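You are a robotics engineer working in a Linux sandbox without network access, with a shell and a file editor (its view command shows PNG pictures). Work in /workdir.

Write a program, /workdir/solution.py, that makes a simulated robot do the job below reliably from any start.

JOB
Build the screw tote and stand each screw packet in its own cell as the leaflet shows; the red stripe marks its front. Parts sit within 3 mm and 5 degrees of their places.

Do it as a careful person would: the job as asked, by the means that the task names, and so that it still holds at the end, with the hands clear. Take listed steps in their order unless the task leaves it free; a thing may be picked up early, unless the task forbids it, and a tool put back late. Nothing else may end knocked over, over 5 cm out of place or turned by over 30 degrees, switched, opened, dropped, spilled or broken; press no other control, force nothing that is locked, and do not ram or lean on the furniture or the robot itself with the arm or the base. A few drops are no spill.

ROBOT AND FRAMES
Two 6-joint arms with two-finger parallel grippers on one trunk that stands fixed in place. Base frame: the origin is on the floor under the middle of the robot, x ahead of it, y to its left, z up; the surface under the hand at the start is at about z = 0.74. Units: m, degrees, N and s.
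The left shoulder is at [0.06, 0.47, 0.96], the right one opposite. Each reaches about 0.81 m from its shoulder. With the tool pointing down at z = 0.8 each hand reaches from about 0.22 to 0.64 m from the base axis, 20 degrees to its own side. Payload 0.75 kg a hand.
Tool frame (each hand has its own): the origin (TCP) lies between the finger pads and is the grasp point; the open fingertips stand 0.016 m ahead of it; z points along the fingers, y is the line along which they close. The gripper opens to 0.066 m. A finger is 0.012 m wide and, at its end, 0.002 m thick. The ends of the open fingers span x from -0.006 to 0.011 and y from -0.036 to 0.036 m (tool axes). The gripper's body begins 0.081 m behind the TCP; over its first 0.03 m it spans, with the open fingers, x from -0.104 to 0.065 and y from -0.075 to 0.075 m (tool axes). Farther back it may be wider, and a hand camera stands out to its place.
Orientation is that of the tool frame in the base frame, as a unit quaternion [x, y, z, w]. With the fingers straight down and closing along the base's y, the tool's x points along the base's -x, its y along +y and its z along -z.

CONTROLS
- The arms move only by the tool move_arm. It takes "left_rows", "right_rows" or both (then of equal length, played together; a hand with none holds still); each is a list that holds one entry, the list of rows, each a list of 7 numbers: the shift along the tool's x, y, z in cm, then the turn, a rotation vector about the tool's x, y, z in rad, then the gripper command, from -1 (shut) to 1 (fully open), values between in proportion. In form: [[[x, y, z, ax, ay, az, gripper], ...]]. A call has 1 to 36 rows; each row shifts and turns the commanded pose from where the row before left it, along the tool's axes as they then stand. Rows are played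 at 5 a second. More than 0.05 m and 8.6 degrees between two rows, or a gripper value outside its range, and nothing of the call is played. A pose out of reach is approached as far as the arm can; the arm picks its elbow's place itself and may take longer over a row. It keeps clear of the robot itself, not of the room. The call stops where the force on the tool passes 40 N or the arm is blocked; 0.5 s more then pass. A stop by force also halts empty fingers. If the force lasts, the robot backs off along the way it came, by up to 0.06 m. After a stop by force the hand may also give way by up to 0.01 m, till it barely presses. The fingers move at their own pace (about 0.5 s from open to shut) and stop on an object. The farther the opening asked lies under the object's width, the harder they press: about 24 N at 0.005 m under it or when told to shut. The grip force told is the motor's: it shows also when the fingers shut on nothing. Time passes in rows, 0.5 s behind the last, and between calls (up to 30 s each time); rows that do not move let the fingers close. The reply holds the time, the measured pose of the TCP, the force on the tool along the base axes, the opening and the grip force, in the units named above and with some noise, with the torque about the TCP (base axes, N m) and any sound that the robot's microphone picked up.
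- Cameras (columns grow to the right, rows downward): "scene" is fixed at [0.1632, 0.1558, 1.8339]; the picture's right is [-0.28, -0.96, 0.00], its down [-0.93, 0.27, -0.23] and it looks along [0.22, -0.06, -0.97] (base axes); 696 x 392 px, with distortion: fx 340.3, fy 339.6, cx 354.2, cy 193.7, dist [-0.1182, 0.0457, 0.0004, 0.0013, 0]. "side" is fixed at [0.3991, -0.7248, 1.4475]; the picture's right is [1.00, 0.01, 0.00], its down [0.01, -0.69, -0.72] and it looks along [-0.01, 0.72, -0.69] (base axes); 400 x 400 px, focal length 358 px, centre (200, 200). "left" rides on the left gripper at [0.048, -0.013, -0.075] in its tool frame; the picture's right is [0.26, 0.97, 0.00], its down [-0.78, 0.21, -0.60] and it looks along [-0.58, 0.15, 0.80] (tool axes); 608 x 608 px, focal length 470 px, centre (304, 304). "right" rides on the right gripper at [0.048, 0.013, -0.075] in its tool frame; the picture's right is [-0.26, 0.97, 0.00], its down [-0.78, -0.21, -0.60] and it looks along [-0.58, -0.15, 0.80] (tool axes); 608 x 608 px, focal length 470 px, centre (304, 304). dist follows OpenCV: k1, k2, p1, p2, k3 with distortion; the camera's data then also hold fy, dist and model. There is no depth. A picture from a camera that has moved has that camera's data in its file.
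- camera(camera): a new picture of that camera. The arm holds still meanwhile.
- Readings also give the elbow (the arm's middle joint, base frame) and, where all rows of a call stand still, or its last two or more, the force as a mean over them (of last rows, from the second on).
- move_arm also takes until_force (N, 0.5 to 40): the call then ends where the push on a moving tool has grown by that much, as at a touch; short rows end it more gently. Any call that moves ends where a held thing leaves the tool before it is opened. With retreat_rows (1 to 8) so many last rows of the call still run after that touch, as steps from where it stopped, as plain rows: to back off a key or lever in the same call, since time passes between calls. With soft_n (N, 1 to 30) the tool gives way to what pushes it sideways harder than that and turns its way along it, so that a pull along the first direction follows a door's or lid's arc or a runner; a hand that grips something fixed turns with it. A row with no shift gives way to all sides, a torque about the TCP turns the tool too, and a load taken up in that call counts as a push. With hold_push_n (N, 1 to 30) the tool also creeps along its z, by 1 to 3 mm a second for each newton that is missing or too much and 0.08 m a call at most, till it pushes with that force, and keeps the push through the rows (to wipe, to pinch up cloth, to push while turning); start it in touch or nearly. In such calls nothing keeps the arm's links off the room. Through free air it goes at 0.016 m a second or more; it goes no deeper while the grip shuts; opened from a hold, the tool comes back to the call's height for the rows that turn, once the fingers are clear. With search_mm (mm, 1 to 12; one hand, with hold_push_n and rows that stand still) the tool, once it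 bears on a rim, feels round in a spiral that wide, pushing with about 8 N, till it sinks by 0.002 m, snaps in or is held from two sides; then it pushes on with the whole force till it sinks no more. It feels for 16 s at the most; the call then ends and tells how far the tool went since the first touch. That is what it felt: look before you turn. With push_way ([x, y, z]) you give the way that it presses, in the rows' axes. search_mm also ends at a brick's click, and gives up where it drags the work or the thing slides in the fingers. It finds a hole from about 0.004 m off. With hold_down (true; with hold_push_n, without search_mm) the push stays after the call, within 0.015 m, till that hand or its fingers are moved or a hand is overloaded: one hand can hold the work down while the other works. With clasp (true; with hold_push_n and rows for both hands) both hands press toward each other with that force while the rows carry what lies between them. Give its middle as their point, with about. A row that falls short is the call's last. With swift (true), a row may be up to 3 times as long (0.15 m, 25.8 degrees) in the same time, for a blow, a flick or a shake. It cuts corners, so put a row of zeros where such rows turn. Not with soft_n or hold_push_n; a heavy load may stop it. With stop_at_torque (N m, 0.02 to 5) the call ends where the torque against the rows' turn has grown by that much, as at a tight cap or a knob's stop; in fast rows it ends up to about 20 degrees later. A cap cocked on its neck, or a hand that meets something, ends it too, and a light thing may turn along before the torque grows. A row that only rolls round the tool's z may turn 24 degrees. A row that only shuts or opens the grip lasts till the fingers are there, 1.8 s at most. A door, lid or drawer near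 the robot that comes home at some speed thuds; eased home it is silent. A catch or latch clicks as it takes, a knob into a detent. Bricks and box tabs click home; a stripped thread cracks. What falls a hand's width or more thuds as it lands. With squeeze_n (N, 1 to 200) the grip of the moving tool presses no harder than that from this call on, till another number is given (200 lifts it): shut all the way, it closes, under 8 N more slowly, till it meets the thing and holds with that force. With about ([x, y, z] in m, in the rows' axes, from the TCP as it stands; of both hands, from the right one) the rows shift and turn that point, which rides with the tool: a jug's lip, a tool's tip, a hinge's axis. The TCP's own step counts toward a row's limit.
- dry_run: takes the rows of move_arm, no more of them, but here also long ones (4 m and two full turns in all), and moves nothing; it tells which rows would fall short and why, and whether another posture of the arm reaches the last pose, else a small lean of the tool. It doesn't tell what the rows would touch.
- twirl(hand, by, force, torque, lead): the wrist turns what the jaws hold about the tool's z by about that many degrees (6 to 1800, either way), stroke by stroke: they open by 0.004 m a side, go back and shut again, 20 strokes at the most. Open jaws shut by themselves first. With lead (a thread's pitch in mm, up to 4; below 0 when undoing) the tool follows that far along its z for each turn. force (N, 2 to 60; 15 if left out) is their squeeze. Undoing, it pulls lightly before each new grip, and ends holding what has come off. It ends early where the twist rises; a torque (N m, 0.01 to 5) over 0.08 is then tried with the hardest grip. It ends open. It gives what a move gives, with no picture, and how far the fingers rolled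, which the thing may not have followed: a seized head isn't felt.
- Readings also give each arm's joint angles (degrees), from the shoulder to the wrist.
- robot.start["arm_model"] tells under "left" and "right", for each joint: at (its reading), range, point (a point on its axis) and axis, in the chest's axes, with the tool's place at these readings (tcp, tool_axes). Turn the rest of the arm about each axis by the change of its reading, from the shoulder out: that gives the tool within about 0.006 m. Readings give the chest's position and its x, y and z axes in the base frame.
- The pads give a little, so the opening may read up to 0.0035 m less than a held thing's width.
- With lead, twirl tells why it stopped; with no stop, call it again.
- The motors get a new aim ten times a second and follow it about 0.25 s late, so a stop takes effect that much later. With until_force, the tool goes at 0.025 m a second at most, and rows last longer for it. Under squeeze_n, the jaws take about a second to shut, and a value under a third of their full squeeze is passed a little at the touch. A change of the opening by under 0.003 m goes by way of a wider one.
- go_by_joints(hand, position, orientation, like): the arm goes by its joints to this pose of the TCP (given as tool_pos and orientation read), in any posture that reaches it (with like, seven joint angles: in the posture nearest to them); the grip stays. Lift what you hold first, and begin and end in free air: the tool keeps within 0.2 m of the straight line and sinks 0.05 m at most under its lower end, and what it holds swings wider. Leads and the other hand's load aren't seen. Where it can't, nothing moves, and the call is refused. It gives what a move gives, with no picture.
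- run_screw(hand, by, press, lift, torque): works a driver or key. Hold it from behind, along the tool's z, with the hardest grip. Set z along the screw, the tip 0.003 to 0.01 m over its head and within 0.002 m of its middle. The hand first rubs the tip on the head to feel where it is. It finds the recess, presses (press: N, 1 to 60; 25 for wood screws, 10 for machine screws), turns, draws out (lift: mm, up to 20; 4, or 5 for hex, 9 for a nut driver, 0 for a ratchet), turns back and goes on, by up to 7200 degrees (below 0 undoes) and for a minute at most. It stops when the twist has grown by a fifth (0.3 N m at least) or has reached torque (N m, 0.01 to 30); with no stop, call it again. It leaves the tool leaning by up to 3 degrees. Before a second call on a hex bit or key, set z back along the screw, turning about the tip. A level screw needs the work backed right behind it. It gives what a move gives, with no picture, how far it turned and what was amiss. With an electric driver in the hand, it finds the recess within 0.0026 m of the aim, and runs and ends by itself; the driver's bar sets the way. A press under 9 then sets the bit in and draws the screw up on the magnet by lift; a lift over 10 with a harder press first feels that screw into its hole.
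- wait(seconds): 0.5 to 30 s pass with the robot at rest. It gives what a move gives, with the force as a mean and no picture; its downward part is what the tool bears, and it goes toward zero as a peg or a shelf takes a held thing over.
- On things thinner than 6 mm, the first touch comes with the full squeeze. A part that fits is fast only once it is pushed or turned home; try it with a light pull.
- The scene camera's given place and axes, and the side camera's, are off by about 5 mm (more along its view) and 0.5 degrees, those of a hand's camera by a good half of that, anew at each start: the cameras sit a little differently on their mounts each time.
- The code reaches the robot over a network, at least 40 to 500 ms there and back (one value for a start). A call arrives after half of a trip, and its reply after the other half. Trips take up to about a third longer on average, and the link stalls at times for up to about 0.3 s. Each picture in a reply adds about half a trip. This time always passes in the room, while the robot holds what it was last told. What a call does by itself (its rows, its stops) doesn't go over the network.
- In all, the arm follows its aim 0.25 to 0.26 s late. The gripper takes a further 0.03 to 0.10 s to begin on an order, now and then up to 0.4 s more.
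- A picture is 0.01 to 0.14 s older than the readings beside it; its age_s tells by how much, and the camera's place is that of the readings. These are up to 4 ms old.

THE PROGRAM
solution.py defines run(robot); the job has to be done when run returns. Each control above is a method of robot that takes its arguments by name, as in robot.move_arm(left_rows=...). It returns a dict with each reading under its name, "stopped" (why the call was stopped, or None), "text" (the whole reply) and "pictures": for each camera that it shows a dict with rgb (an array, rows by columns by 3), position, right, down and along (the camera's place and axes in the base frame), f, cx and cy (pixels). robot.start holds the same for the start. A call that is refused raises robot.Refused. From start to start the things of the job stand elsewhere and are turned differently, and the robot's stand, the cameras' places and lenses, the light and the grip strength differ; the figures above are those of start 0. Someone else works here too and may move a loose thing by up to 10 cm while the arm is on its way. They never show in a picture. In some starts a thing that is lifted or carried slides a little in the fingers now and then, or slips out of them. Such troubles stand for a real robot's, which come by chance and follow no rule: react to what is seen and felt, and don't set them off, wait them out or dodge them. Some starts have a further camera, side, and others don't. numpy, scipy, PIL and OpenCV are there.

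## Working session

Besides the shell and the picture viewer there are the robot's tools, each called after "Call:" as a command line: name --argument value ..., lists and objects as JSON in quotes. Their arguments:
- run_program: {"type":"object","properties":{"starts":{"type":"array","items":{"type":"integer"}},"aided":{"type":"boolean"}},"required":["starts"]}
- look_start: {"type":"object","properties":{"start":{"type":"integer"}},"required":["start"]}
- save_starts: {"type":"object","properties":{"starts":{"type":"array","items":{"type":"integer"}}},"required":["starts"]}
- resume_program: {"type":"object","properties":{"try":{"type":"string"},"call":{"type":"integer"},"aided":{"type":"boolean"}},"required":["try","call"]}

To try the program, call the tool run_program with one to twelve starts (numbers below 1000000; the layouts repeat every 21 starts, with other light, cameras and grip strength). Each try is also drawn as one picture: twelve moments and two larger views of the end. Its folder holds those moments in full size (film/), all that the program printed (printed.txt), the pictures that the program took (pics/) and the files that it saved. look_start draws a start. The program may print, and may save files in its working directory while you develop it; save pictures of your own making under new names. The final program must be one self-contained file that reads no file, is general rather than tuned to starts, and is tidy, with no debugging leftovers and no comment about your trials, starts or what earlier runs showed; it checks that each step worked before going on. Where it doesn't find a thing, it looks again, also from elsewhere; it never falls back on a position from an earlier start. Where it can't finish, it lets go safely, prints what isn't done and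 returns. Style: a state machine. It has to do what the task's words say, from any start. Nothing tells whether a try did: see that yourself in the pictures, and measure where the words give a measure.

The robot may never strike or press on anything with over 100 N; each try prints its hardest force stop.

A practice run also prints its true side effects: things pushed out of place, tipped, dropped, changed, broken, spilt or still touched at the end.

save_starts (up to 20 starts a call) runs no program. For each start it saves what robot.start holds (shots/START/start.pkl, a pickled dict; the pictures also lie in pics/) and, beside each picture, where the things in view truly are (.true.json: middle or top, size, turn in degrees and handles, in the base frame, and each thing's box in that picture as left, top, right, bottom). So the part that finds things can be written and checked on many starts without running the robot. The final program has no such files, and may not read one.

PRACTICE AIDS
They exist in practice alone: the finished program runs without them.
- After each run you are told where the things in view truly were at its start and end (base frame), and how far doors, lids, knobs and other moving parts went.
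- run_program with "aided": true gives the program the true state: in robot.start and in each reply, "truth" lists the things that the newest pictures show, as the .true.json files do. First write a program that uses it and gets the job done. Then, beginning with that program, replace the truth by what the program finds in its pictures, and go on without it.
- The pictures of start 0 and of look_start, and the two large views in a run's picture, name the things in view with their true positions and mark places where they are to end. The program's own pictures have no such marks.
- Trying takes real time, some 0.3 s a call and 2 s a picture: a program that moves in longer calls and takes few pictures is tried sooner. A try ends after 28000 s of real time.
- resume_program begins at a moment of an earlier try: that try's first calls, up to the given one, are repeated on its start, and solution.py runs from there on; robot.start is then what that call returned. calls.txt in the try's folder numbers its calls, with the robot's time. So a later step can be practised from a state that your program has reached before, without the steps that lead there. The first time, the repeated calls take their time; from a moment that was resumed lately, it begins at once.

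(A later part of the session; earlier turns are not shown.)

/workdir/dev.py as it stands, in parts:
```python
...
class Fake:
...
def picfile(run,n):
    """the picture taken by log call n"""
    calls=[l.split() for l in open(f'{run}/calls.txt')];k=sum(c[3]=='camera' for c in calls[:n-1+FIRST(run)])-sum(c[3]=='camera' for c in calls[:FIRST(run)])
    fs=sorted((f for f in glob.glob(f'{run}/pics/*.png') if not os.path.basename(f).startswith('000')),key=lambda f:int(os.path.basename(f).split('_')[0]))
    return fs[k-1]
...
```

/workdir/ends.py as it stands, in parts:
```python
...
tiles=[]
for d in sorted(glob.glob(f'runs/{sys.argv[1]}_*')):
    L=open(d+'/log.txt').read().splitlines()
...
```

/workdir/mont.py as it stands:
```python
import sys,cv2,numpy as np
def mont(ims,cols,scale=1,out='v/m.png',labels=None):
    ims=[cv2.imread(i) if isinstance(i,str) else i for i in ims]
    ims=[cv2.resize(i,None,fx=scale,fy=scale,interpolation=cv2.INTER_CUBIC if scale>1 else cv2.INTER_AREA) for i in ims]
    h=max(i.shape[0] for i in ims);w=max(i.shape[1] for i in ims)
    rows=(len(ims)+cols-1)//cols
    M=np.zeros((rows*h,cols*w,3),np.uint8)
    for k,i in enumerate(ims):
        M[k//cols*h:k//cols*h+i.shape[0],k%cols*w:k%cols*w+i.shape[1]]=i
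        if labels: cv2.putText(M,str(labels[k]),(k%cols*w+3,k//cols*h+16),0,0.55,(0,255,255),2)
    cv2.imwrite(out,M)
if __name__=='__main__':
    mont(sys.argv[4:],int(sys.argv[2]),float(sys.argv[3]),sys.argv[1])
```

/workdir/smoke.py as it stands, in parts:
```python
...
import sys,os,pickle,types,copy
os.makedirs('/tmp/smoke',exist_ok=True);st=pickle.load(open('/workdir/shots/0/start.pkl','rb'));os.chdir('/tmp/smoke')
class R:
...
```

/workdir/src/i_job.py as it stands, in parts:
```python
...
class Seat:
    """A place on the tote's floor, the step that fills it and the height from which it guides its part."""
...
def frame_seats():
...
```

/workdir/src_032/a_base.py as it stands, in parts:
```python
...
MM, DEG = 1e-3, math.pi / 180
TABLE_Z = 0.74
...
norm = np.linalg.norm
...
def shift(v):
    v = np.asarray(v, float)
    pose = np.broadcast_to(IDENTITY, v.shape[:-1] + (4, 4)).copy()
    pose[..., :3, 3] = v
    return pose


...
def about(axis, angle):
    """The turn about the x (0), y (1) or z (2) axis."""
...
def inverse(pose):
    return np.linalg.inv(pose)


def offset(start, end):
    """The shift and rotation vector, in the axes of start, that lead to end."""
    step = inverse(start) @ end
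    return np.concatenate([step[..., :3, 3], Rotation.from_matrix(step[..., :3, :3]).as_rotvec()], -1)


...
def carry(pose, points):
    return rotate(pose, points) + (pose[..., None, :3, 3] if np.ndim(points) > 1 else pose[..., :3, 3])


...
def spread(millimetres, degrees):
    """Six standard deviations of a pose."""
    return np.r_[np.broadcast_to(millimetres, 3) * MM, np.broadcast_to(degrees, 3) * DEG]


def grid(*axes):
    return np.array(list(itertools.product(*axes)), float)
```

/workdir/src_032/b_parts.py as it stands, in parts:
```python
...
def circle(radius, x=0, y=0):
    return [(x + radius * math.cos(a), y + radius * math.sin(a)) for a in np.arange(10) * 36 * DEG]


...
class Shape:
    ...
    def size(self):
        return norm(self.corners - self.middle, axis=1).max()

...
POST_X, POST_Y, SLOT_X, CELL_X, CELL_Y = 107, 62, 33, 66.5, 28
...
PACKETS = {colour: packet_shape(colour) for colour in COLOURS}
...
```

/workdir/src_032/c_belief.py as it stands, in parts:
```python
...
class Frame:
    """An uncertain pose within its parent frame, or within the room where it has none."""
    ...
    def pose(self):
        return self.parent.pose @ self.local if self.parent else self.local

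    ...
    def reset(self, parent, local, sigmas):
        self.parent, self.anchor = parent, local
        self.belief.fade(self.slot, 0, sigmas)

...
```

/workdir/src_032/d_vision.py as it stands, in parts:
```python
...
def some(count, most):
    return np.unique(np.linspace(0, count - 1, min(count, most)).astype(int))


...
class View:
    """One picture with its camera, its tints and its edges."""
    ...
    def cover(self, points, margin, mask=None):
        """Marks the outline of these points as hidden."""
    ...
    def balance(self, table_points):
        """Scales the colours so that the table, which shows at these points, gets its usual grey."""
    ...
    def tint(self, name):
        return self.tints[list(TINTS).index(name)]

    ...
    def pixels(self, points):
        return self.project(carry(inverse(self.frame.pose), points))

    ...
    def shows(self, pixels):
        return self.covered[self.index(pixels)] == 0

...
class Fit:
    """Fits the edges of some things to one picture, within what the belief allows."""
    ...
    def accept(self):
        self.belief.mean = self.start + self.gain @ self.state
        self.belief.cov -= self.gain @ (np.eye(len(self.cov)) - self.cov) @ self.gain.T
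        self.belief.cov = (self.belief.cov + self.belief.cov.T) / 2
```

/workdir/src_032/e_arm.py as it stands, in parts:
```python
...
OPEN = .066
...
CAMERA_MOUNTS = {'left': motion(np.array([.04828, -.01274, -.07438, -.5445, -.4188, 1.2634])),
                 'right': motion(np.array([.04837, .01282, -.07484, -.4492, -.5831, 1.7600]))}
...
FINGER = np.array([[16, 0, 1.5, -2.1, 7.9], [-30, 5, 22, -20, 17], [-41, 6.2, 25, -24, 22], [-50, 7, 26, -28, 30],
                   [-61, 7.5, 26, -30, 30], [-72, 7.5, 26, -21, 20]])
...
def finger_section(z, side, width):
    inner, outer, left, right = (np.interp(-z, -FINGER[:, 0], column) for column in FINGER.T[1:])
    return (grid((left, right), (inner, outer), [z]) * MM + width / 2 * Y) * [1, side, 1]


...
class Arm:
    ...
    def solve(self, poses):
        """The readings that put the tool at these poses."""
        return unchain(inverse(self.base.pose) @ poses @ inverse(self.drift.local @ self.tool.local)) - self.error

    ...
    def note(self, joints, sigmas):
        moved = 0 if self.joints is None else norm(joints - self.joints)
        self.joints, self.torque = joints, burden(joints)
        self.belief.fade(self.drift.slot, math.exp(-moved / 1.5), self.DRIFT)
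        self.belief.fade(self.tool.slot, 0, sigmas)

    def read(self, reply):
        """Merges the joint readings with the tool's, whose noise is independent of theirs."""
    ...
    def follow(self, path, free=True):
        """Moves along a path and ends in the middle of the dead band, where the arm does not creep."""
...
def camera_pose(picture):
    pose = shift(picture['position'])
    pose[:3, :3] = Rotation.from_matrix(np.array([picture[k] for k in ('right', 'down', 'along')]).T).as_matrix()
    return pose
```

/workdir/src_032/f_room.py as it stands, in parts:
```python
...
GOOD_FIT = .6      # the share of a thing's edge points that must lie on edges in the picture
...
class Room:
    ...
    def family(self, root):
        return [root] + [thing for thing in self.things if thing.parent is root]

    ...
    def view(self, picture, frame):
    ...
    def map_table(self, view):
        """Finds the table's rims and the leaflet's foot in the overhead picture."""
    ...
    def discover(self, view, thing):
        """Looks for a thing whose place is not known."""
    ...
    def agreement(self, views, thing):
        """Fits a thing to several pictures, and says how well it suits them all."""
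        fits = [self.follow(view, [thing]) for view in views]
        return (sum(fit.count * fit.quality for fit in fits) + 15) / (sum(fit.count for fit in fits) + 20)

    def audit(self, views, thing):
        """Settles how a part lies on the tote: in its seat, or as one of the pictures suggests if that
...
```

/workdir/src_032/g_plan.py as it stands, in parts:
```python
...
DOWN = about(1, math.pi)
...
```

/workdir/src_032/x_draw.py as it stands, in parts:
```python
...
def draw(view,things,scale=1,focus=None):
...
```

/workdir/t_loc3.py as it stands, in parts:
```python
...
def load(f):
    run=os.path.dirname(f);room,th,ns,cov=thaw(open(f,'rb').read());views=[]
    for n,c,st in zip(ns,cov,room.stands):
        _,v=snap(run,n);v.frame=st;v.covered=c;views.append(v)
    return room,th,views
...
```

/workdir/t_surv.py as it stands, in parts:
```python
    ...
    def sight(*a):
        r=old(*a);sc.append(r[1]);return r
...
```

```bash
cd /workdir && cat src/c_belief.py | sed -n 1,160p; grep -n "class \|def " src/d_vision.py
```

```text
# ---------------------------------------------------------------------------------------------
# What is believed about the room and the robot: an extended Kalman filter over a tree of frames
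# ---------------------------------------------------------------------------------------------

class Belief:
    def __init__(self):
        self.mean = np.zeros(0)
        self.cov = np.zeros((0, 0))

    def add(self, sigmas):
        start = len(self.mean)
        self.mean = np.r_[self.mean, np.zeros(6)]
        self.cov = np.pad(self.cov, (0, 6))
        self.cov[start:, start:] = np.diag(sigmas ** 2)
        return slice(start, start + 6)

    def fade(self, slot, keep, sigmas):
        """Keeps that share of what is known of a variable."""
        self.mean[slot] *= keep
        self.cov[slot] *= keep
        self.cov[:, slot] *= keep
        self.cov[slot, slot] += np.diag(sigmas ** 2) * (1 - keep ** 2)

    def measure(self, jacobian, residual, sigmas):
        cross = self.cov @ jacobian.T
        gain = cross @ np.linalg.inv(jacobian @ cross + np.diag(np.square(sigmas)))
        self.mean += gain @ residual
        self.cov -= gain @ cross.T
        self.cov = (self.cov + self.cov.T) / 2


class Frame:
    """An uncertain pose within its parent frame, or within the room where it has none."""

    def __init__(self, belief, parent, anchor, sigmas):
        self.belief, self.parent, self.anchor = belief, parent, anchor
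        self.slot = belief.add(sigmas)

    @property
    def local(self):
        return self.anchor @ motion(self.belief.mean[self.slot])

    @property
    def pose(self):
        return self.parent.pose @ self.local if self.parent else self.local

    def inherited(self):
        return self.parent.jacobian() if self.parent else np.zeros((6, len(self.belief.mean)))

    def jacobian(self):
        """How the frame moves in the room with each variable of the belief."""
        out = self.inherited()
        out[:, self.slot] += adjoint(self.pose)
        return out

    def relative_jacobian(self, other):
        return adjoint(inverse(self.pose)) @ (self.jacobian() - (other.jacobian() if other else 0))

    def doubt(self, other=None):
        """The standard deviations of the pose against another frame."""
        jacobian = self.relative_jacobian(other)
        return np.sqrt(np.abs(np.diag(jacobian @ self.belief.cov @ jacobian.T)))

    def reset(self, parent, local, sigmas):
        self.parent, self.anchor = parent, local
        self.belief.fade(self.slot, 0, sigmas)

    def attach(self, parent):
        """From now on the frame moves with this parent."""
        pose, change, belief = self.pose, self.relative_jacobian(parent), self.belief
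        belief.cov[self.slot] = change @ belief.cov
        belief.cov[:, self.slot] = belief.cov @ change.T
        belief.mean[self.slot] = 0
        self.parent, self.anchor = parent, inverse(parent.pose) @ pose if parent else pose

    def loosen(self, sigmas, pivot=None):
        """Allows for a move of unknown direction, in the frame's own axes or those of a pivot."""
        root = np.diag(sigmas) if pivot is None else adjoint(inverse(self.pose) @ pivot) * sigmas
        self.belief.cov[self.slot, self.slot] += root @ root.T

    def relabel(self, step):
        """Moves the frame by a known step in its own axes."""
        self.attach(self.parent)
        change, cov = adjoint(inverse(step)), self.belief.cov
        cov[self.slot] = change @ cov[self.slot]
        cov[:, self.slot] = cov[:, self.slot] @ change.T
        self.anchor = self.anchor @ step

    def pin(self, other, pose, sigmas, pivot=None):
        """Takes in that the frame is at this pose, which is tied to the other frame."""
        change = np.eye(6) if pivot is None else adjoint(inverse(pivot) @ self.pose)
        self.belief.measure(change @ self.relative_jacobian(other), change @ offset(self.pose, pose), sigmas)


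class Thing(Frame):
    def __init__(self, belief, shape):
        super().__init__(belief, None, IDENTITY, spread(1, 1))
        self.shape, self.name = shape, shape.name
        self.found = False      # its place is known at least roughly
        self.checked = False    # a hand's camera has seen it there
        self.astray = False     # it has gone missing, and may have fallen over
        self.seat = None        # its place on the tote, once it sits there
        self.facing = np.zeros(len(shape.facings))      # votes for each way round

    @property
    def middle(self):
        return carry(self.pose, self.shape.middle)

    @property
    def may_lean(self):
        return self.astray and len(self.shape.attitudes) > 1

    @property
    def facing_known(self):
        return len(self.facing) == 1 or self.facing[0] - self.facing[1:].max() >= 1


class Solids:
    """The boxes of some shapes at some poses."""

    def __init__(self, placed):
        placed = list(placed)
        poses = np.concatenate([pose @ shift(shape.boxes[:, 0]) for shape, pose in placed] + [np.zeros((0, 4, 4))])
        self.half = np.concatenate([shape.boxes[:, 1] for shape, _ in placed] + [np.zeros((0, 3))])
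        self.middle, self.inward = poses[:, :3, 3], inverse(poses)
        self.extent = dot(np.abs(poses[:, :3, :3]), self.half[:, None])

    @classmethod
    def of(cls, things):
        return cls((thing.shape, thing.pose) for thing in things)

    def near(self, points, margin):
        return ((self.middle - self.extent < points.max(0) + margin) &
                (self.middle + self.extent > points.min(0) - margin)).all(1)

    def distance(self, points, limit=.08):
        """From each point to the nearest box, up to a limit; below zero inside one."""
        flat = points.reshape(-1, 3)
        near = self.near(flat, limit)
        beyond = np.abs(carry(self.inward[near], flat)) - self.half[near, None]
        outside = np.maximum(beyond, 0)
        distance = np.sqrt(dot(outside, outside)) + np.minimum(beyond.max(-1), 0)
        return distance.min(0, initial=limit).reshape(points.shape[:-1])

    def free_share(self, eye, points):
        """How much of the way from the eye to each point is free."""
        near = self.near(np.vstack([points, eye]), 0)
        start, half = carry(self.inward[near], eye)[:, None], self.half[near, None] - .3 * MM
        way = carry(self.inward[near], points) - start + 1e-12
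        first, second = (-half - start) / way, (half - start) / way
        enter, leave = np.minimum(first, second).max(-1), np.maximum(first, second).min(-1)
        return np.where(np.maximum(enter, 0) < leave, enter, 1).min(0, initial=1)

    def hide(self, eye, points):
        """Which of the points lie behind a box as seen from the eye."""
        return self.free_share(eye, points) < 1
8:def sample(image, pixels, how=cv2.INTER_LINEAR):
14:def some(count, most):
18:def anneal(guesses, rate, shake, blurs, count):
27:class View:
30:    def __init__(self, picture, frame):
39:    def cover(self, points, margin, mask=None):
49:    def cover_balls(self, centres, radii):
56:    def balance(self, table_points):
69:    def tint(self, name):
73:    def edge_distance(self):
89:    def project(self, local):
99:    def pixels(self, points):
102:    def ground(self, pixels, height):
111:    def index(self, pixels):
115:    def shows(self, pixels):
118:    def nearness(self, pixels, normals, blur):
123:    def outline(self, shape, poses, chosen=slice(None)):
139:    def visible(self, shape, pose, solids):
146:    def painted(self, thing, others):
154:    def groove(self, pose, solids):
169:    def trace(self, pixels, normals, reach, least=.017):
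184:    def veil(self, solids):
192:    def fill(self, shape, poses, veil):
199:    def match(self, shape, poses, veil, blur):
206:    def search(self, shape, guesses, taken, count=750):
215:class Fit:
218:    def __init__(self, view, things, scenery):
236:    def move_to(self, state):
240:    def select(self):
246:    def flow(self, thing, root, points):
254:    def edges(self):
263:    def dabs(self):
271:    def capture(self):
281:        def rate(states, blur):
286:        def shake(states, blur):
296:    def refine(self):
315:    def merit(self):
318:    def accept(self):
```

```bash
cd /workdir && export OMP_NUM_THREADS=1 OPENBLAS_NUM_THREADS=1 && cat > ends2.py <<'EOF'
"""ends2.py RUN < rows 'startsuffix x y yaw': fits the tote in the last hand pictures of a final build's try and measures all six packets"""
from dev import *
st=pickle.load(open('shots/0/start.pkl','rb'));tiles=[]
PLAN=dict(red=(-1,-1),yellow=(0,-1),green=(1,-1),blue=(-1,1),orange=(0,1),purple=(1,1))
for l in sys.stdin:
    n,*v=l.split();x,y,yaw=map(float,v[:3]);d,=glob.glob(f'runs/{sys.argv[1]}_start*{n}')
    room=Room(Fake(st));fl=room.floor;fl.reset(None,shift([x*MM,y*MM,.758])@about(2,yaw*DEG),spread(.1,.02));fl.found=True
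    seats=frame_seats()+[Seat(7,PACKETS[c],(a*CELL_X,b*CELL_Y,0),0,62) for c,(a,b) in PLAN.items()]
    for s in seats:
        t=next(t for t in room.things if t.shape is s.shape and not t.seat);t.seat,s.thing,t.found=s,t,True;t.reset(fl,s.local,spread((.5,.5,.3),1))
    frame=[t for t in room.family(fl) if not t.shape.loose];views=[];qs=[]
    for f in sorted(glob.glob(d+'/pics/*.png'),key=lambda f:int(os.path.basename(f).split('_')[0]))[-5:-2]:
        pic=json.load(open(f[:-3]+'json'));pic['rgb']=cv2.imread(f)[...,::-1].copy();side=f.split('_')[-1][:-4];best=None
        def mk(pose,sd):
            fr=Frame(room.belief,fl,inverse(fl.pose)@pose,sd);v=View(pic,fr)
            for sg,lv in itertools.product((-1,1),itertools.pairwise(FINGER[:,0])):
                v.cover(carry(pose@inverse(CAMERA_MOUNTS[side]),np.vstack([finger_section(z,sg,OPEN) for z in lv])),30)
            p=grid(np.arange(.25,.75,.015),np.arange(-.4,.4,.015),[TABLE_Z]);p=p[v.shows(v.pixels(p))&(norm((p-fl.middle)[:,:2],axis=1)>.19)];v.balance(p[some(len(p),500)]);return v
        for k in range(4):
            v=mk(camera_pose(pic),spread(10,3));ft=Fit(v,room.family(fl),room.present)
            if ft.quality>.7: ft.accept();break
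        v=mk(v.frame.pose,spread(2,.5));ft=room.follow(v,frame);qs.append(round(float(ft.quality),2))
        if ft.quality>GOOD_FIT: v.frame.reset(fl,v.frame.local,spread(.1,.02));views.append(v)
    out=[]
    for s in seats[-6:]:
        t=s.thing;ok=room.audit(views,t);t.reset(fl,t.local,spread((2,2,.1),(.3,.3,3)));q=room.agreement(views,t);e=offset(s.local,t.local)
        out.append(f'{t.shape.tint[:3]} {norm(e[:2])/MM:.1f}/{abs(e[5])/DEG:.1f} q{q:.2f}'+'' *ok)
    print(n,qs,' | '.join(out),flush=True)
    v=views[0];size=(400,290);pts=carry(fl.pose,np.array([[-.15,.11,.05],[.15,.11,.05],[.15,-.11,.05],[-.15,-.11,.05]]))
    M=cv2.getPerspectiveTransform(v.pixels(pts).astype(np.float32),np.float32([[0,0],[size[0],0],size,[0,size[1]]]))
    t=cv2.warpPerspective(v.raw.astype(np.uint8)[...,::-1],M,size);cv2.putText(t,d[-6:],(3,15),0,.5,(255,0,0),2);tiles.append(t)
tiles+=[0*tiles[0]]*(-len(tiles)%3)
cv2.imwrite('v/m.png',np.vstack([np.hstack(tiles[i:i+3]) for i in range(0,len(tiles),3)]))
EOF
time python3 ends2.py 032 <<'EOF'
36 467 33 -93
38 518 8 -90
39 464 16 -90
40 521 21 91
41 468 37 -90
42 522 3 -92
43 517 16 -90
46 470 16 -89
47 469 28 -90
49 571 19 -91
56 514 28 -91
58 414 17 -89
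EOF
```

```text
EXC TypeError("can't multiply sequence by non-int of type 'numpy.bool'") ["<module>:out.append(f'{t.shape.tint[:3]} {norm(e[:2])/MM:.1f}/{abs(e[5])/DEG:.1"]
real	0m3.563s
user	0m1.746s
sys	0m0.980s
```

```bash
cd /workdir && export OMP_NUM_THREADS=1 OPENBLAS_NUM_THREADS=1 && sed -i "s/+'' \*ok)/+('' if ok else ' ABSENT'))/" ends2.py && cat > e032.txt <<'EOF'
36 467 33 -93
38 518 8 -90
39 464 16 -90
40 521 21 91
41 468 37 -90
42 522 3 -92
43 517 16 -90
46 470 16 -89
47 469 28 -90
49 571 19 -91
56 514 28 -91
58 414 17 -89
EOF
time python3 ends2.py 032 < e032.txt
```

```text
36 [0.94, 0.85, 0.87] red 2.0/0.5 q0.86 | yel 0.9/0.5 q0.87 | gre 1.4/0.3 q0.94 | blu 1.4/0.5 q0.83 | ora 0.6/0.1 q0.89 | pur 0.6/0.2 q0.89
38 [0.97, 0.84, 0.83] red 1.4/0.0 q0.77 | yel 0.4/0.5 q0.90 | gre 0.5/0.4 q0.91 | blu 1.3/0.0 q0.79 | ora 2.0/0.0 q0.66 | pur 1.6/0.6 q0.87
39 [0.94, 0.91, 0.88] red 0.7/0.1 q0.91 | yel 0.1/0.2 q0.85 | gre 1.0/0.2 q0.85 | blu 0.9/0.2 q0.81 | ora 1.2/0.0 q0.91 | pur 0.3/0.0 q0.82
40 [0.85, 0.87, 0.8] red 1.7/0.3 q0.69 | yel 0.7/0.0 q0.90 | gre 1.8/0.5 q0.88 | blu 1.8/0.5 q0.83 | ora 1.3/0.5 q0.85 | pur 1.4/0.1 q0.89
41 [0.94, 0.88, 0.75] red 1.1/0.0 q0.82 | yel 0.5/0.1 q0.85 | gre 0.7/0.3 q0.83 | blu 2.6/0.2 q0.62 | ora 0.5/0.1 q0.85 | pur 0.7/0.0 q0.75
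42 [0.96, 0.88, 0.87] red 1.3/0.2 q0.89 | yel 0.8/0.1 q0.90 | gre 0.2/0.0 q0.78 | blu 0.9/0.1 q0.86 | ora 1.4/0.2 q0.61 | pur 0.5/0.2 q0.91
43 [0.95, 0.87, 0.94] red 0.6/0.0 q0.93 | yel 1.0/0.2 q0.88 | gre 1.3/0.4 q0.94 | blu 0.4/0.0 q0.85 | ora 1.6/0.3 q0.56 | pur 0.6/0.1 q0.82
46 [0.85, 0.83, 0.75] red 0.3/0.2 q0.92 | yel 1.3/0.1 q0.93 | gre 0.7/0.4 q0.80 | blu 0.9/0.6 q0.92 | ora 1.1/0.1 q0.89 | pur 3.7/0.0 q0.74
47 [0.81, 0.89, 0.83] red 0.6/0.1 q0.93 | yel 0.4/0.3 q0.92 | gre 0.5/0.7 q0.76 | blu 3.3/0.3 q0.70 | ora 0.6/0.1 q0.84 | pur 1.3/0.4 q0.90
49 [0.91, 0.84, 0.88] red 1.0/1.3 q0.89 | yel 1.0/0.2 q0.90 | gre 0.9/0.4 q0.89 | blu 0.3/0.2 q0.90 | ora 0.8/0.1 q0.84 | pur 0.8/0.1 q0.87
56 [0.92, 0.89, 0.89] red 1.0/0.8 q0.79 | yel 1.0/0.6 q0.86 | gre 0.9/0.2 q0.72 | blu 0.8/0.1 q0.72 | ora 1.1/0.2 q0.91 | pur 0.4/0.4 q0.86
58 [0.91, 0.91, 0.86] red 0.3/0.1 q0.80 | yel 0.5/0.3 q0.93 | gre 0.8/0.5 q0.77 | blu 1.0/0.2 q0.95 | ora 2.8/0.3 q0.58 | pur 1.4/0.1 q0.87
real	0m25.986s
user	0m24.588s
sys	0m1.195s
```

```bash
cd /workdir && export OMP_NUM_THREADS=1 OPENBLAS_NUM_THREADS=1 && cp v/m.png v/all032.png && python3 - <<'EOF'
s=open('ends2.py').read()
s=s.replace("n,*v=l.split();x,y,yaw=map(float,v[:3]);","n,*v=l.split();x,y,yaw=map(float,v[:3]);ZO=v[3:];")
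s=s.replace("t=s.thing;ok=room.audit(views,t);","t=s.thing;ok=room.audit(views,t);e0=offset(s.local,t.local);")
s=s.replace("    print(n,qs,","""        if t.shape.tint in ZO:
            print('  ',t.name,'audit',e0[:2]/MM,'loose',e[:2]/MM)
            row=[]
            for v in views:
                c=v.pixels(carry(fl.pose@s.local,np.array([[0,0,.058]])))[0];h=75;k=3
                M=np.array([[k,0,k*(h-c[0])],[0,k,k*(h-c[1])]]);im=cv2.warpAffine(v.raw.astype(np.uint8)[...,::-1],M,(2*h*k,2*h*k),flags=cv2.INTER_CUBIC)
                im=(255*(im/255)**.6).astype(np.uint8)
                for lo,col in((s.local,(255,255,255)),(t.local,(0,255,0))):
                    for p in v.pixels(carry(fl.pose@lo,grid((-.026,.026),(-.021,.021),[.066]))): cv2.circle(im,tuple(map(int,k*(p-c+h))),2,col,-1)
                row.append(im)
            zoom.append(np.hstack(row))
    print(n,qs,""")
s=s.replace("tiles=[]","tiles=[];zoom=[]")+"if zoom: cv2.imwrite('v/z.png',np.vstack(zoom))\n"
open('ends2.py','w').write(s)
EOF
python3 ends2.py 032 <<'EOF'
46 470 16 -89 purple
47 469 28 -90 blue
58 414 17 -89 orange
EOF
```

```text
   purple packet audit [0.28 0.65] loose [0.28 0.62]
46 [0.9, 0.92, 0.69] red 0.3/0.2 q0.92 | yel 1.3/0.3 q0.92 | gre 0.7/0.4 q0.85 | blu 1.0/0.6 q0.92 | ora 1.1/0.0 q0.90 | pur 0.7/0.6 q0.84
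   blue packet audit [-0.25  1.04] loose [-0.05  3.1 ]
47 [0.92, 0.93, 0.79] red 0.7/0.1 q0.92 | yel 2.0/0.1 q0.73 | gre 0.5/0.5 q0.80 | blu 3.1/0.3 q0.68 | ora 0.8/0.2 q0.84 | pur 1.4/0.2 q0.88
   orange packet audit [0.6  0.33] loose [0.77 2.54]
58 [0.95, 0.92, 0.87] red 0.7/0.2 q0.79 | yel 0.5/0.2 q0.93 | gre 0.3/0.5 q0.92 | blu 0.8/0.2 q0.94 | ora 2.7/0.5 q0.59 | pur 1.3/0.0 q0.90
```

View /workdir/v/z.png

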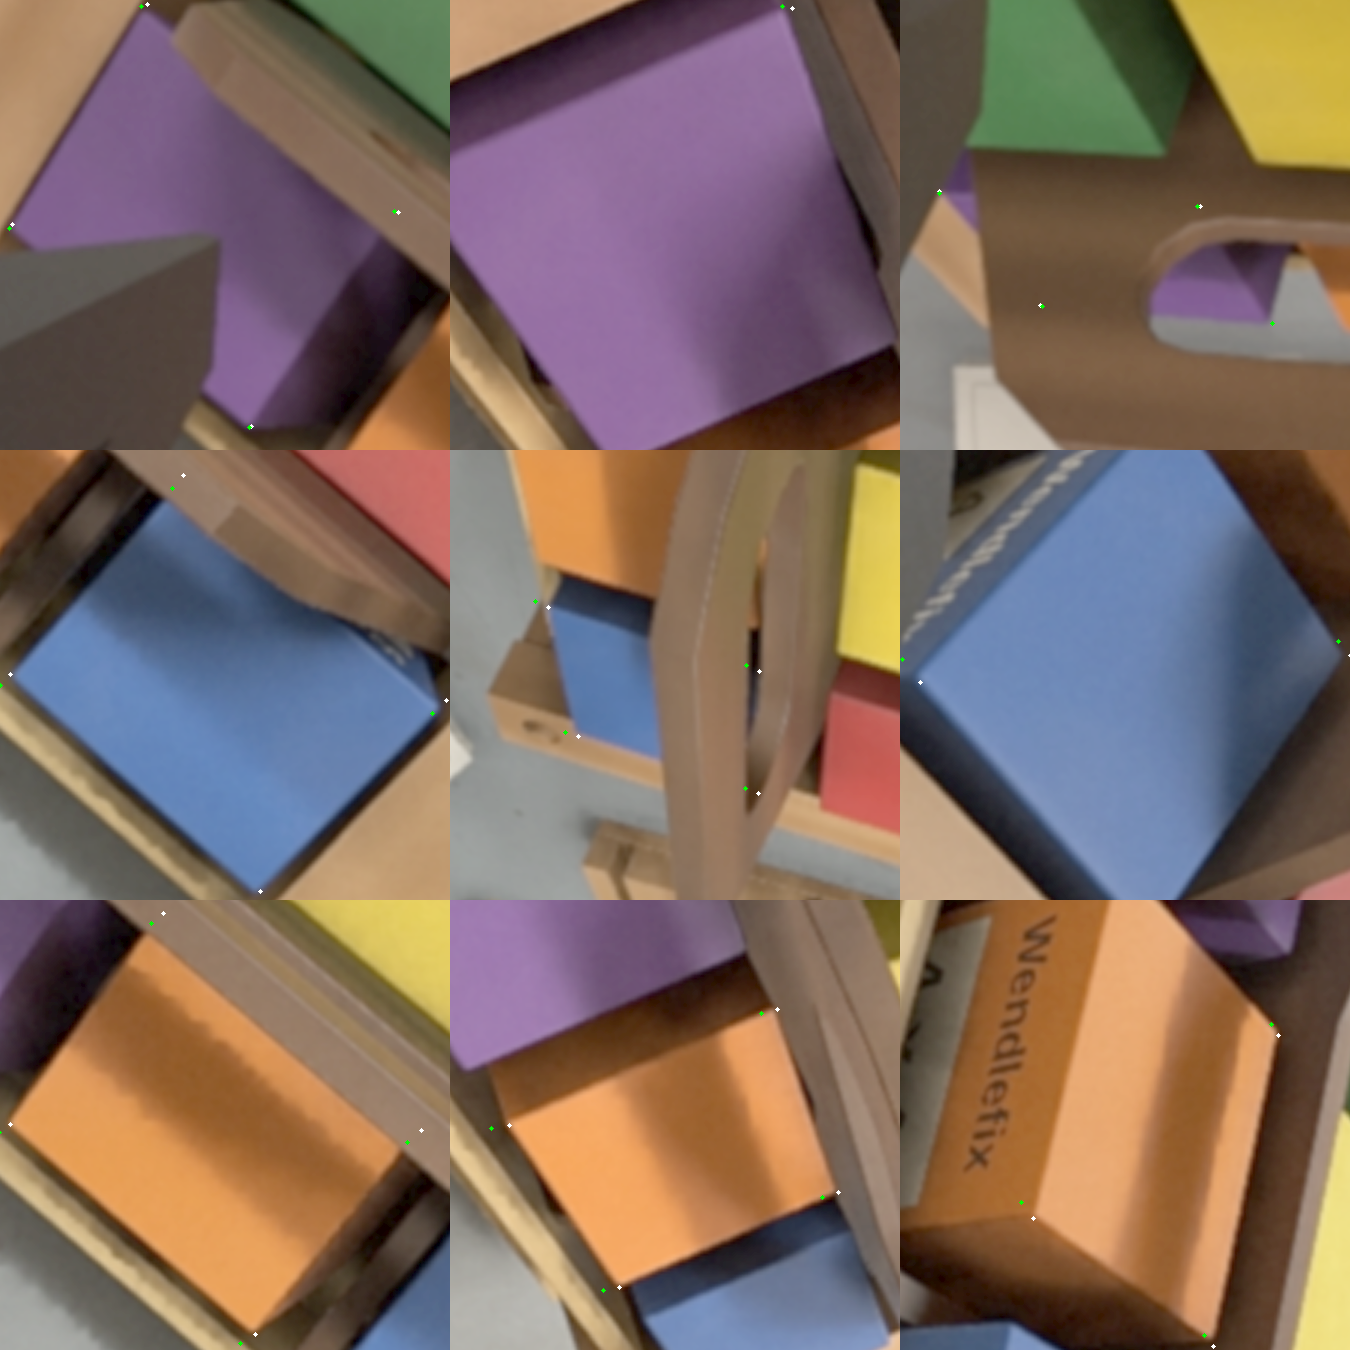

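View /workdir/v/all032.png

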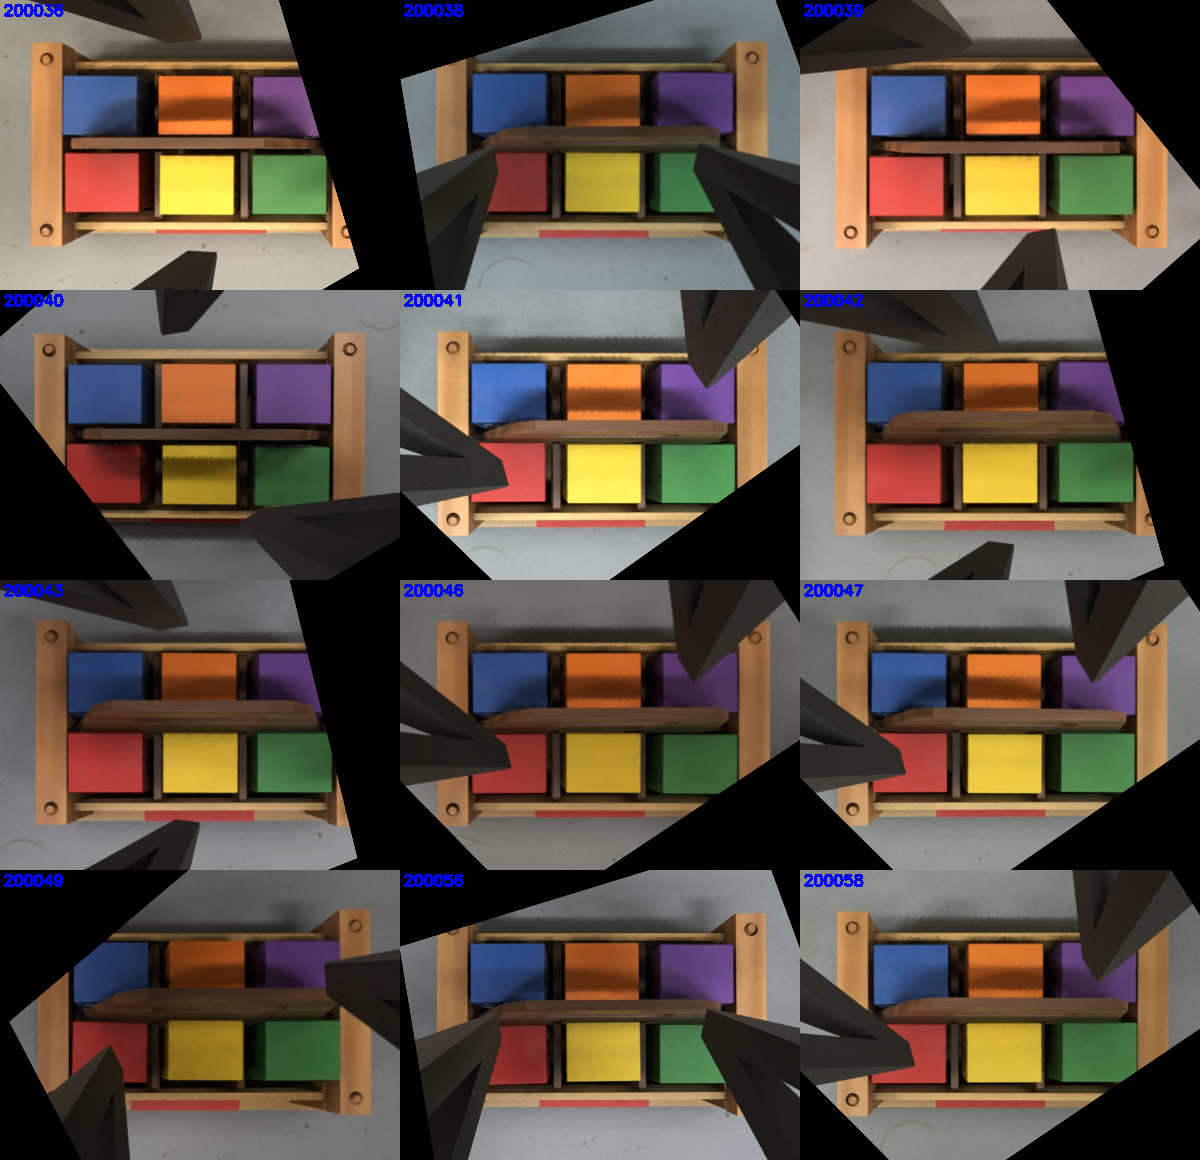

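```bash
cd /workdir && export OMP_NUM_THREADS=1 OPENBLAS_NUM_THREADS=1 && cat > leaf2.py <<'EOF'
from dev import *
tiles=[]
for d in sorted(glob.glob(f'runs/{sys.argv[1]}_*')):
    fs=sorted(glob.glob(d+'/pics/*.png'),key=lambda f:int(os.path.basename(f).split('_')[0]))
    fs=[f for f in fs if not os.path.basename(f).startswith('000') and 'scene' not in f and 'side' not in f]
    t=cv2.resize(cv2.imread(fs[8]),(300,300),interpolation=cv2.INTER_AREA);cv2.putText(t,d[-6:],(3,15),0,.5,(255,0,0),2);tiles.append(t)
cv2.imwrite('v/m.png',np.vstack([np.hstack(tiles[i:i+4]) for i in range(0,12,4)]))
EOF
python3 leaf2.py 032; python3 mont.py v/a.png 6 0.36 $(ls runs/032_start200056/pics/*.png | awk -F/ '{print $NF" "$0}' | sort -n | cut -d' ' -f2 | grep -v -E "000_|scene" | sed -n 10,33p); ls runs/032_start200056/pics/*scene.png | awk -F/ '{print $NF}' | sort -n | head -6
```

```text
000_scene.png
007_scene.png
104_scene.png
151_scene.png
165_scene.png
183_scene.png
```

View /workdir/v/m.png

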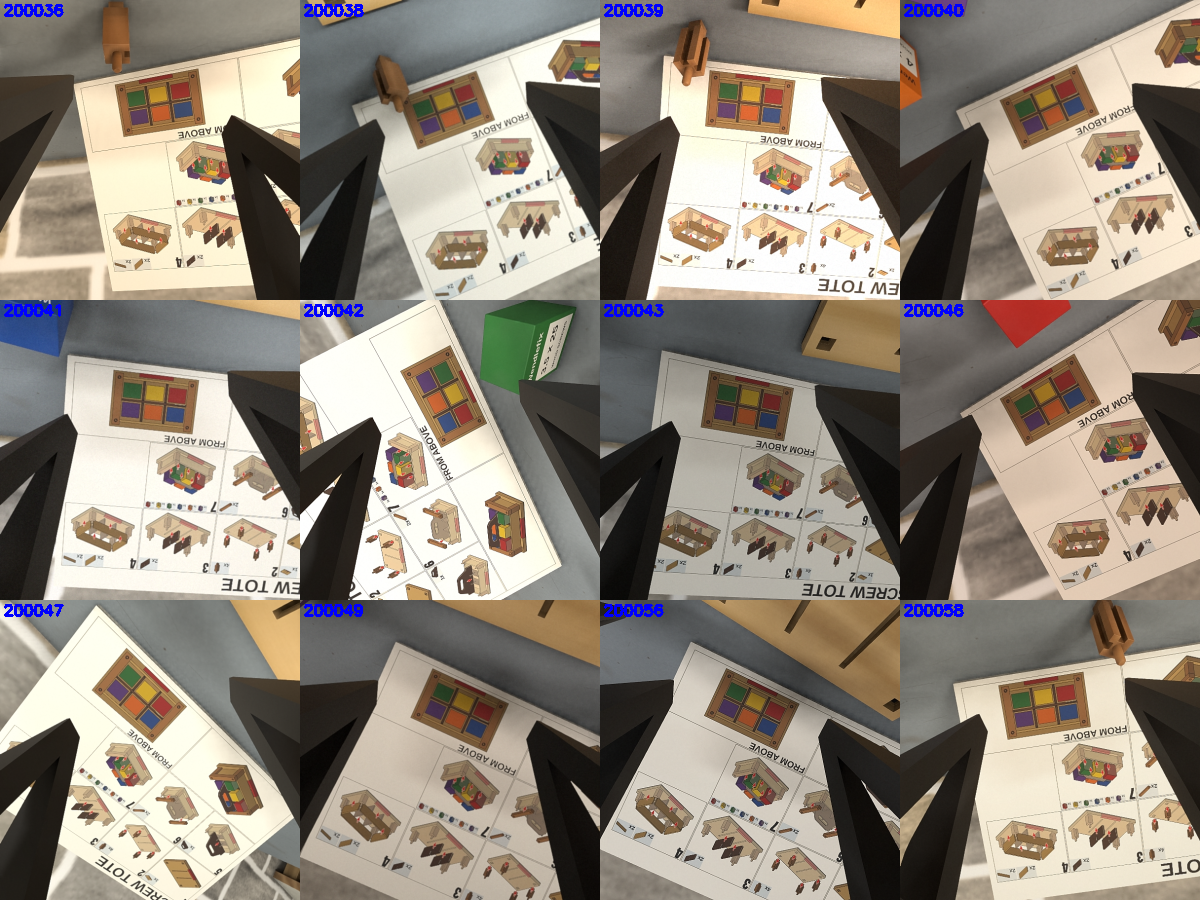

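View /workdir/v/a.png

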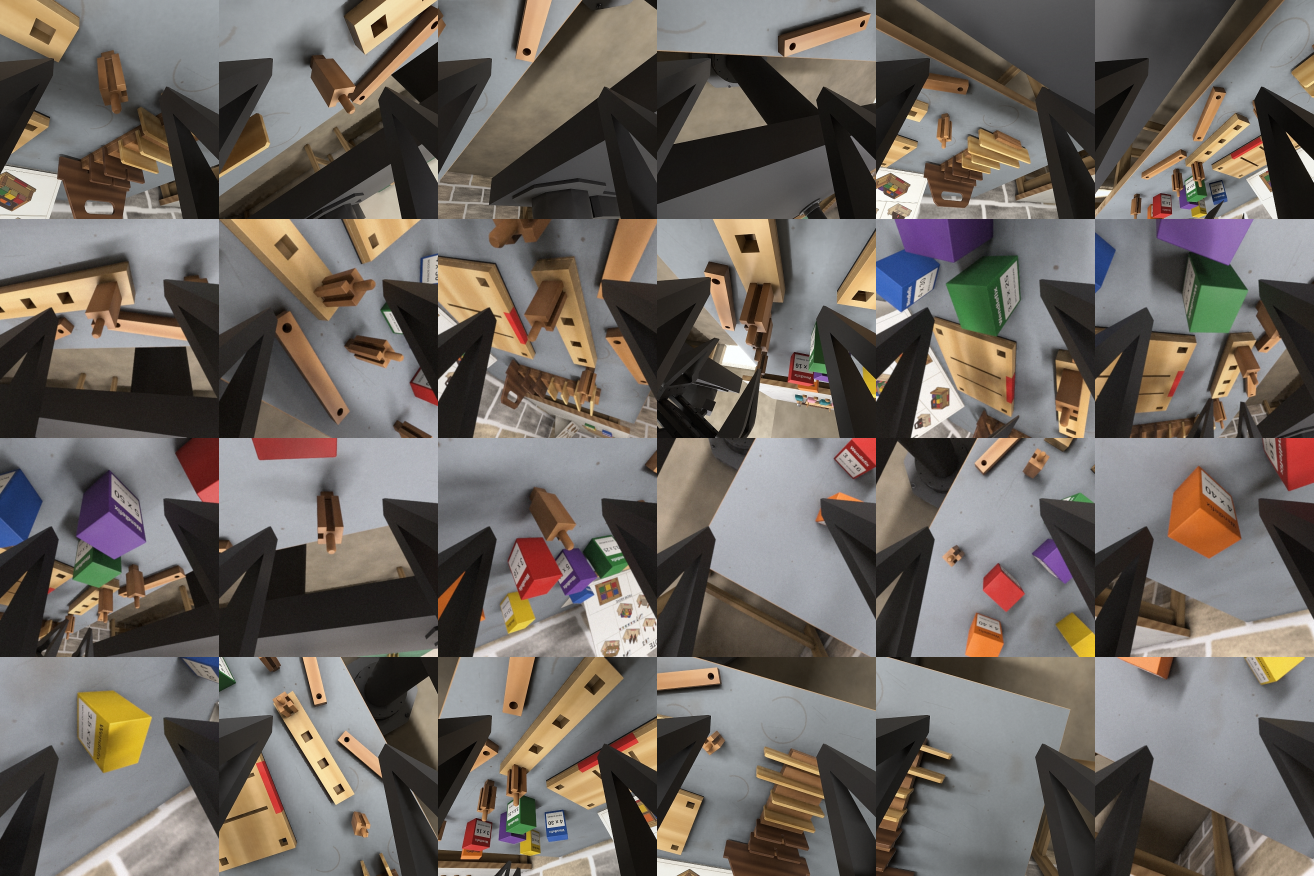

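```bash
cd /workdir && export OMP_NUM_THREADS=1 OPENBLAS_NUM_THREADS=1 && cat t_surv.py; cat src/x_draw.py | head -16; cat > t_s56.py <<'EOF'
from dev import *
st=pickle.load(open('shots/0/start.pkl','rb'))
f='runs/032_start200056/pics/007_scene.png'
pic=json.load(open(f[:-3]+'json'));pic['rgb']=cv2.imread(f)[...,::-1].copy()
st['pictures']['scene']=pic
room=Room(Fake(st))
for arm in room.arms: arm.note(arm.solve(shift(np.multiply([.2,.67,1.05],[1,arm.outward,1]))@about(2,55*DEG*arm.outward)@DOWN),spread(.3,.1))
v=room.view(pic,room.overhead);room.map_table(v);print(room.table)
for t in room.things:
    if not t.found and not t.parent:
        p,s=room.sight(v,t)
        if room.discover(v,t) and t in (room.floor,room.rack): room.follow(v,room.family(t))
        print(t.name,round(float(s),2),t.middle/MM)
im=draw(v,room.present)
for p in v.pixels(np.c_[grid(room.table[:,0],np.linspace(*room.table[:,1],40)),[TABLE_Z]*80]): cv2.circle(im,tuple(map(int,p*im.shape[1]/696)),1,(0,0,255),-1)
cv2.imwrite('v/a.png',cv2.resize(im,(1392,784)))
EOF
python3 t_s56.py
```

```text
from dev import *
runs=sorted(glob.glob('runs/02[79]_*')+glob.glob('runs/03*_*'))[int(sys.argv[1])::2]
for run in runs:
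    fs=sorted(glob.glob(run+'/v*.snap'));n=int(fs[0][-9:-5]);room,v=snap(run,n)
    ref=thaw(open(sorted(glob.glob(run+'/s*make_room.snap'))[0],'rb').read()).room
    room.map_table(v);out=''
    sc=[];old=room.sight
    def sight(*a):
        r=old(*a);sc.append(r[1]);return r
    room.sight=sight
    for th in room.things:
        if not th.found and not th.parent:
            if room.discover(v,th) and th in(room.floor,room.rack): room.follow(v,room.family(th))
            e=min(norm(t.middle-th.middle) for t in ref.things if t.name==th.name)/MM
            if not th.found or e>25: out+=f' [{th.name} {sc[-1]:.2f} {"PHANTOM" if th.found else "missed"}]'
    print(run[5:],np.array(sc).round(2),out,flush=True)
import pickle,io,zlib
def draw(view,things,scale=1,focus=None):
    im=np.clip(view.image[...,::-1].clip(0)**.8*255,0,255).astype(np.uint8)
    im=cv2.resize(im,None,fx=scale,fy=scale,interpolation=cv2.INTER_CUBIC)
    cs,_=cv2.findContours(cv2.resize(view.covered,None,fx=scale,fy=scale,interpolation=0),cv2.RETR_LIST,cv2.CHAIN_APPROX_SIMPLE);cv2.drawContours(im,cs,-1,(255,128,0),1)
    so=Solids.of(things)
    for t in (focus or things):
        ch=view.visible(t.shape,t.pose,so)
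        if not len(ch): continue
        p,n,_,_=view.outline(t.shape,t.pose,ch);u=view.project(p);d,f=view.trace(u,n,2)[:2]
        for a,b,c in zip(u,d,f): cv2.circle(im,tuple((((a+.5)*scale-.5)*16).astype(int)),14,(0,255,0) if c and abs(b)<.9 else (255,0,255),-1,cv2.LINE_AA,4)
    return im
class _P(pickle.Pickler):
    def persistent_id(s,o):
        if isinstance(o,(Shape,type)):
            for k,v in globals().items():
[[ 0.26 -0.56]
 [ 0.99  0.74]]
floor 0.71 [572.56 108.36 749.  ]
rack 0.61 [514.01 430.28 751.5 ]
holder 0.5 [244.87 255.38 750.  ]
red packet 0.75 [ 437.23 -254.36  773.  ]
orange packet 0.25 [ 0.  0. 33.]
yellow packet 0.31 [ 0.  0. 33.]
green packet 0.76 [474.07 -96.5  773.  ]
blue packet 0.69 [ 595.36 -119.21  773.  ]
purple packet 0.77 [ 492.28 -167.77  773.  ]
rail 0.58 [312.31 178.3  748.  ]
rail 0.16 [0. 0. 8.]
post 0.86 [386.43 257.77 778.5 ]
post 0.68 [393.86  23.71 778.5 ]
post 0.67 [378.77 -56.3  778.5 ]
post 0.58 [ 339.4  -250.64  778.5 ]
```

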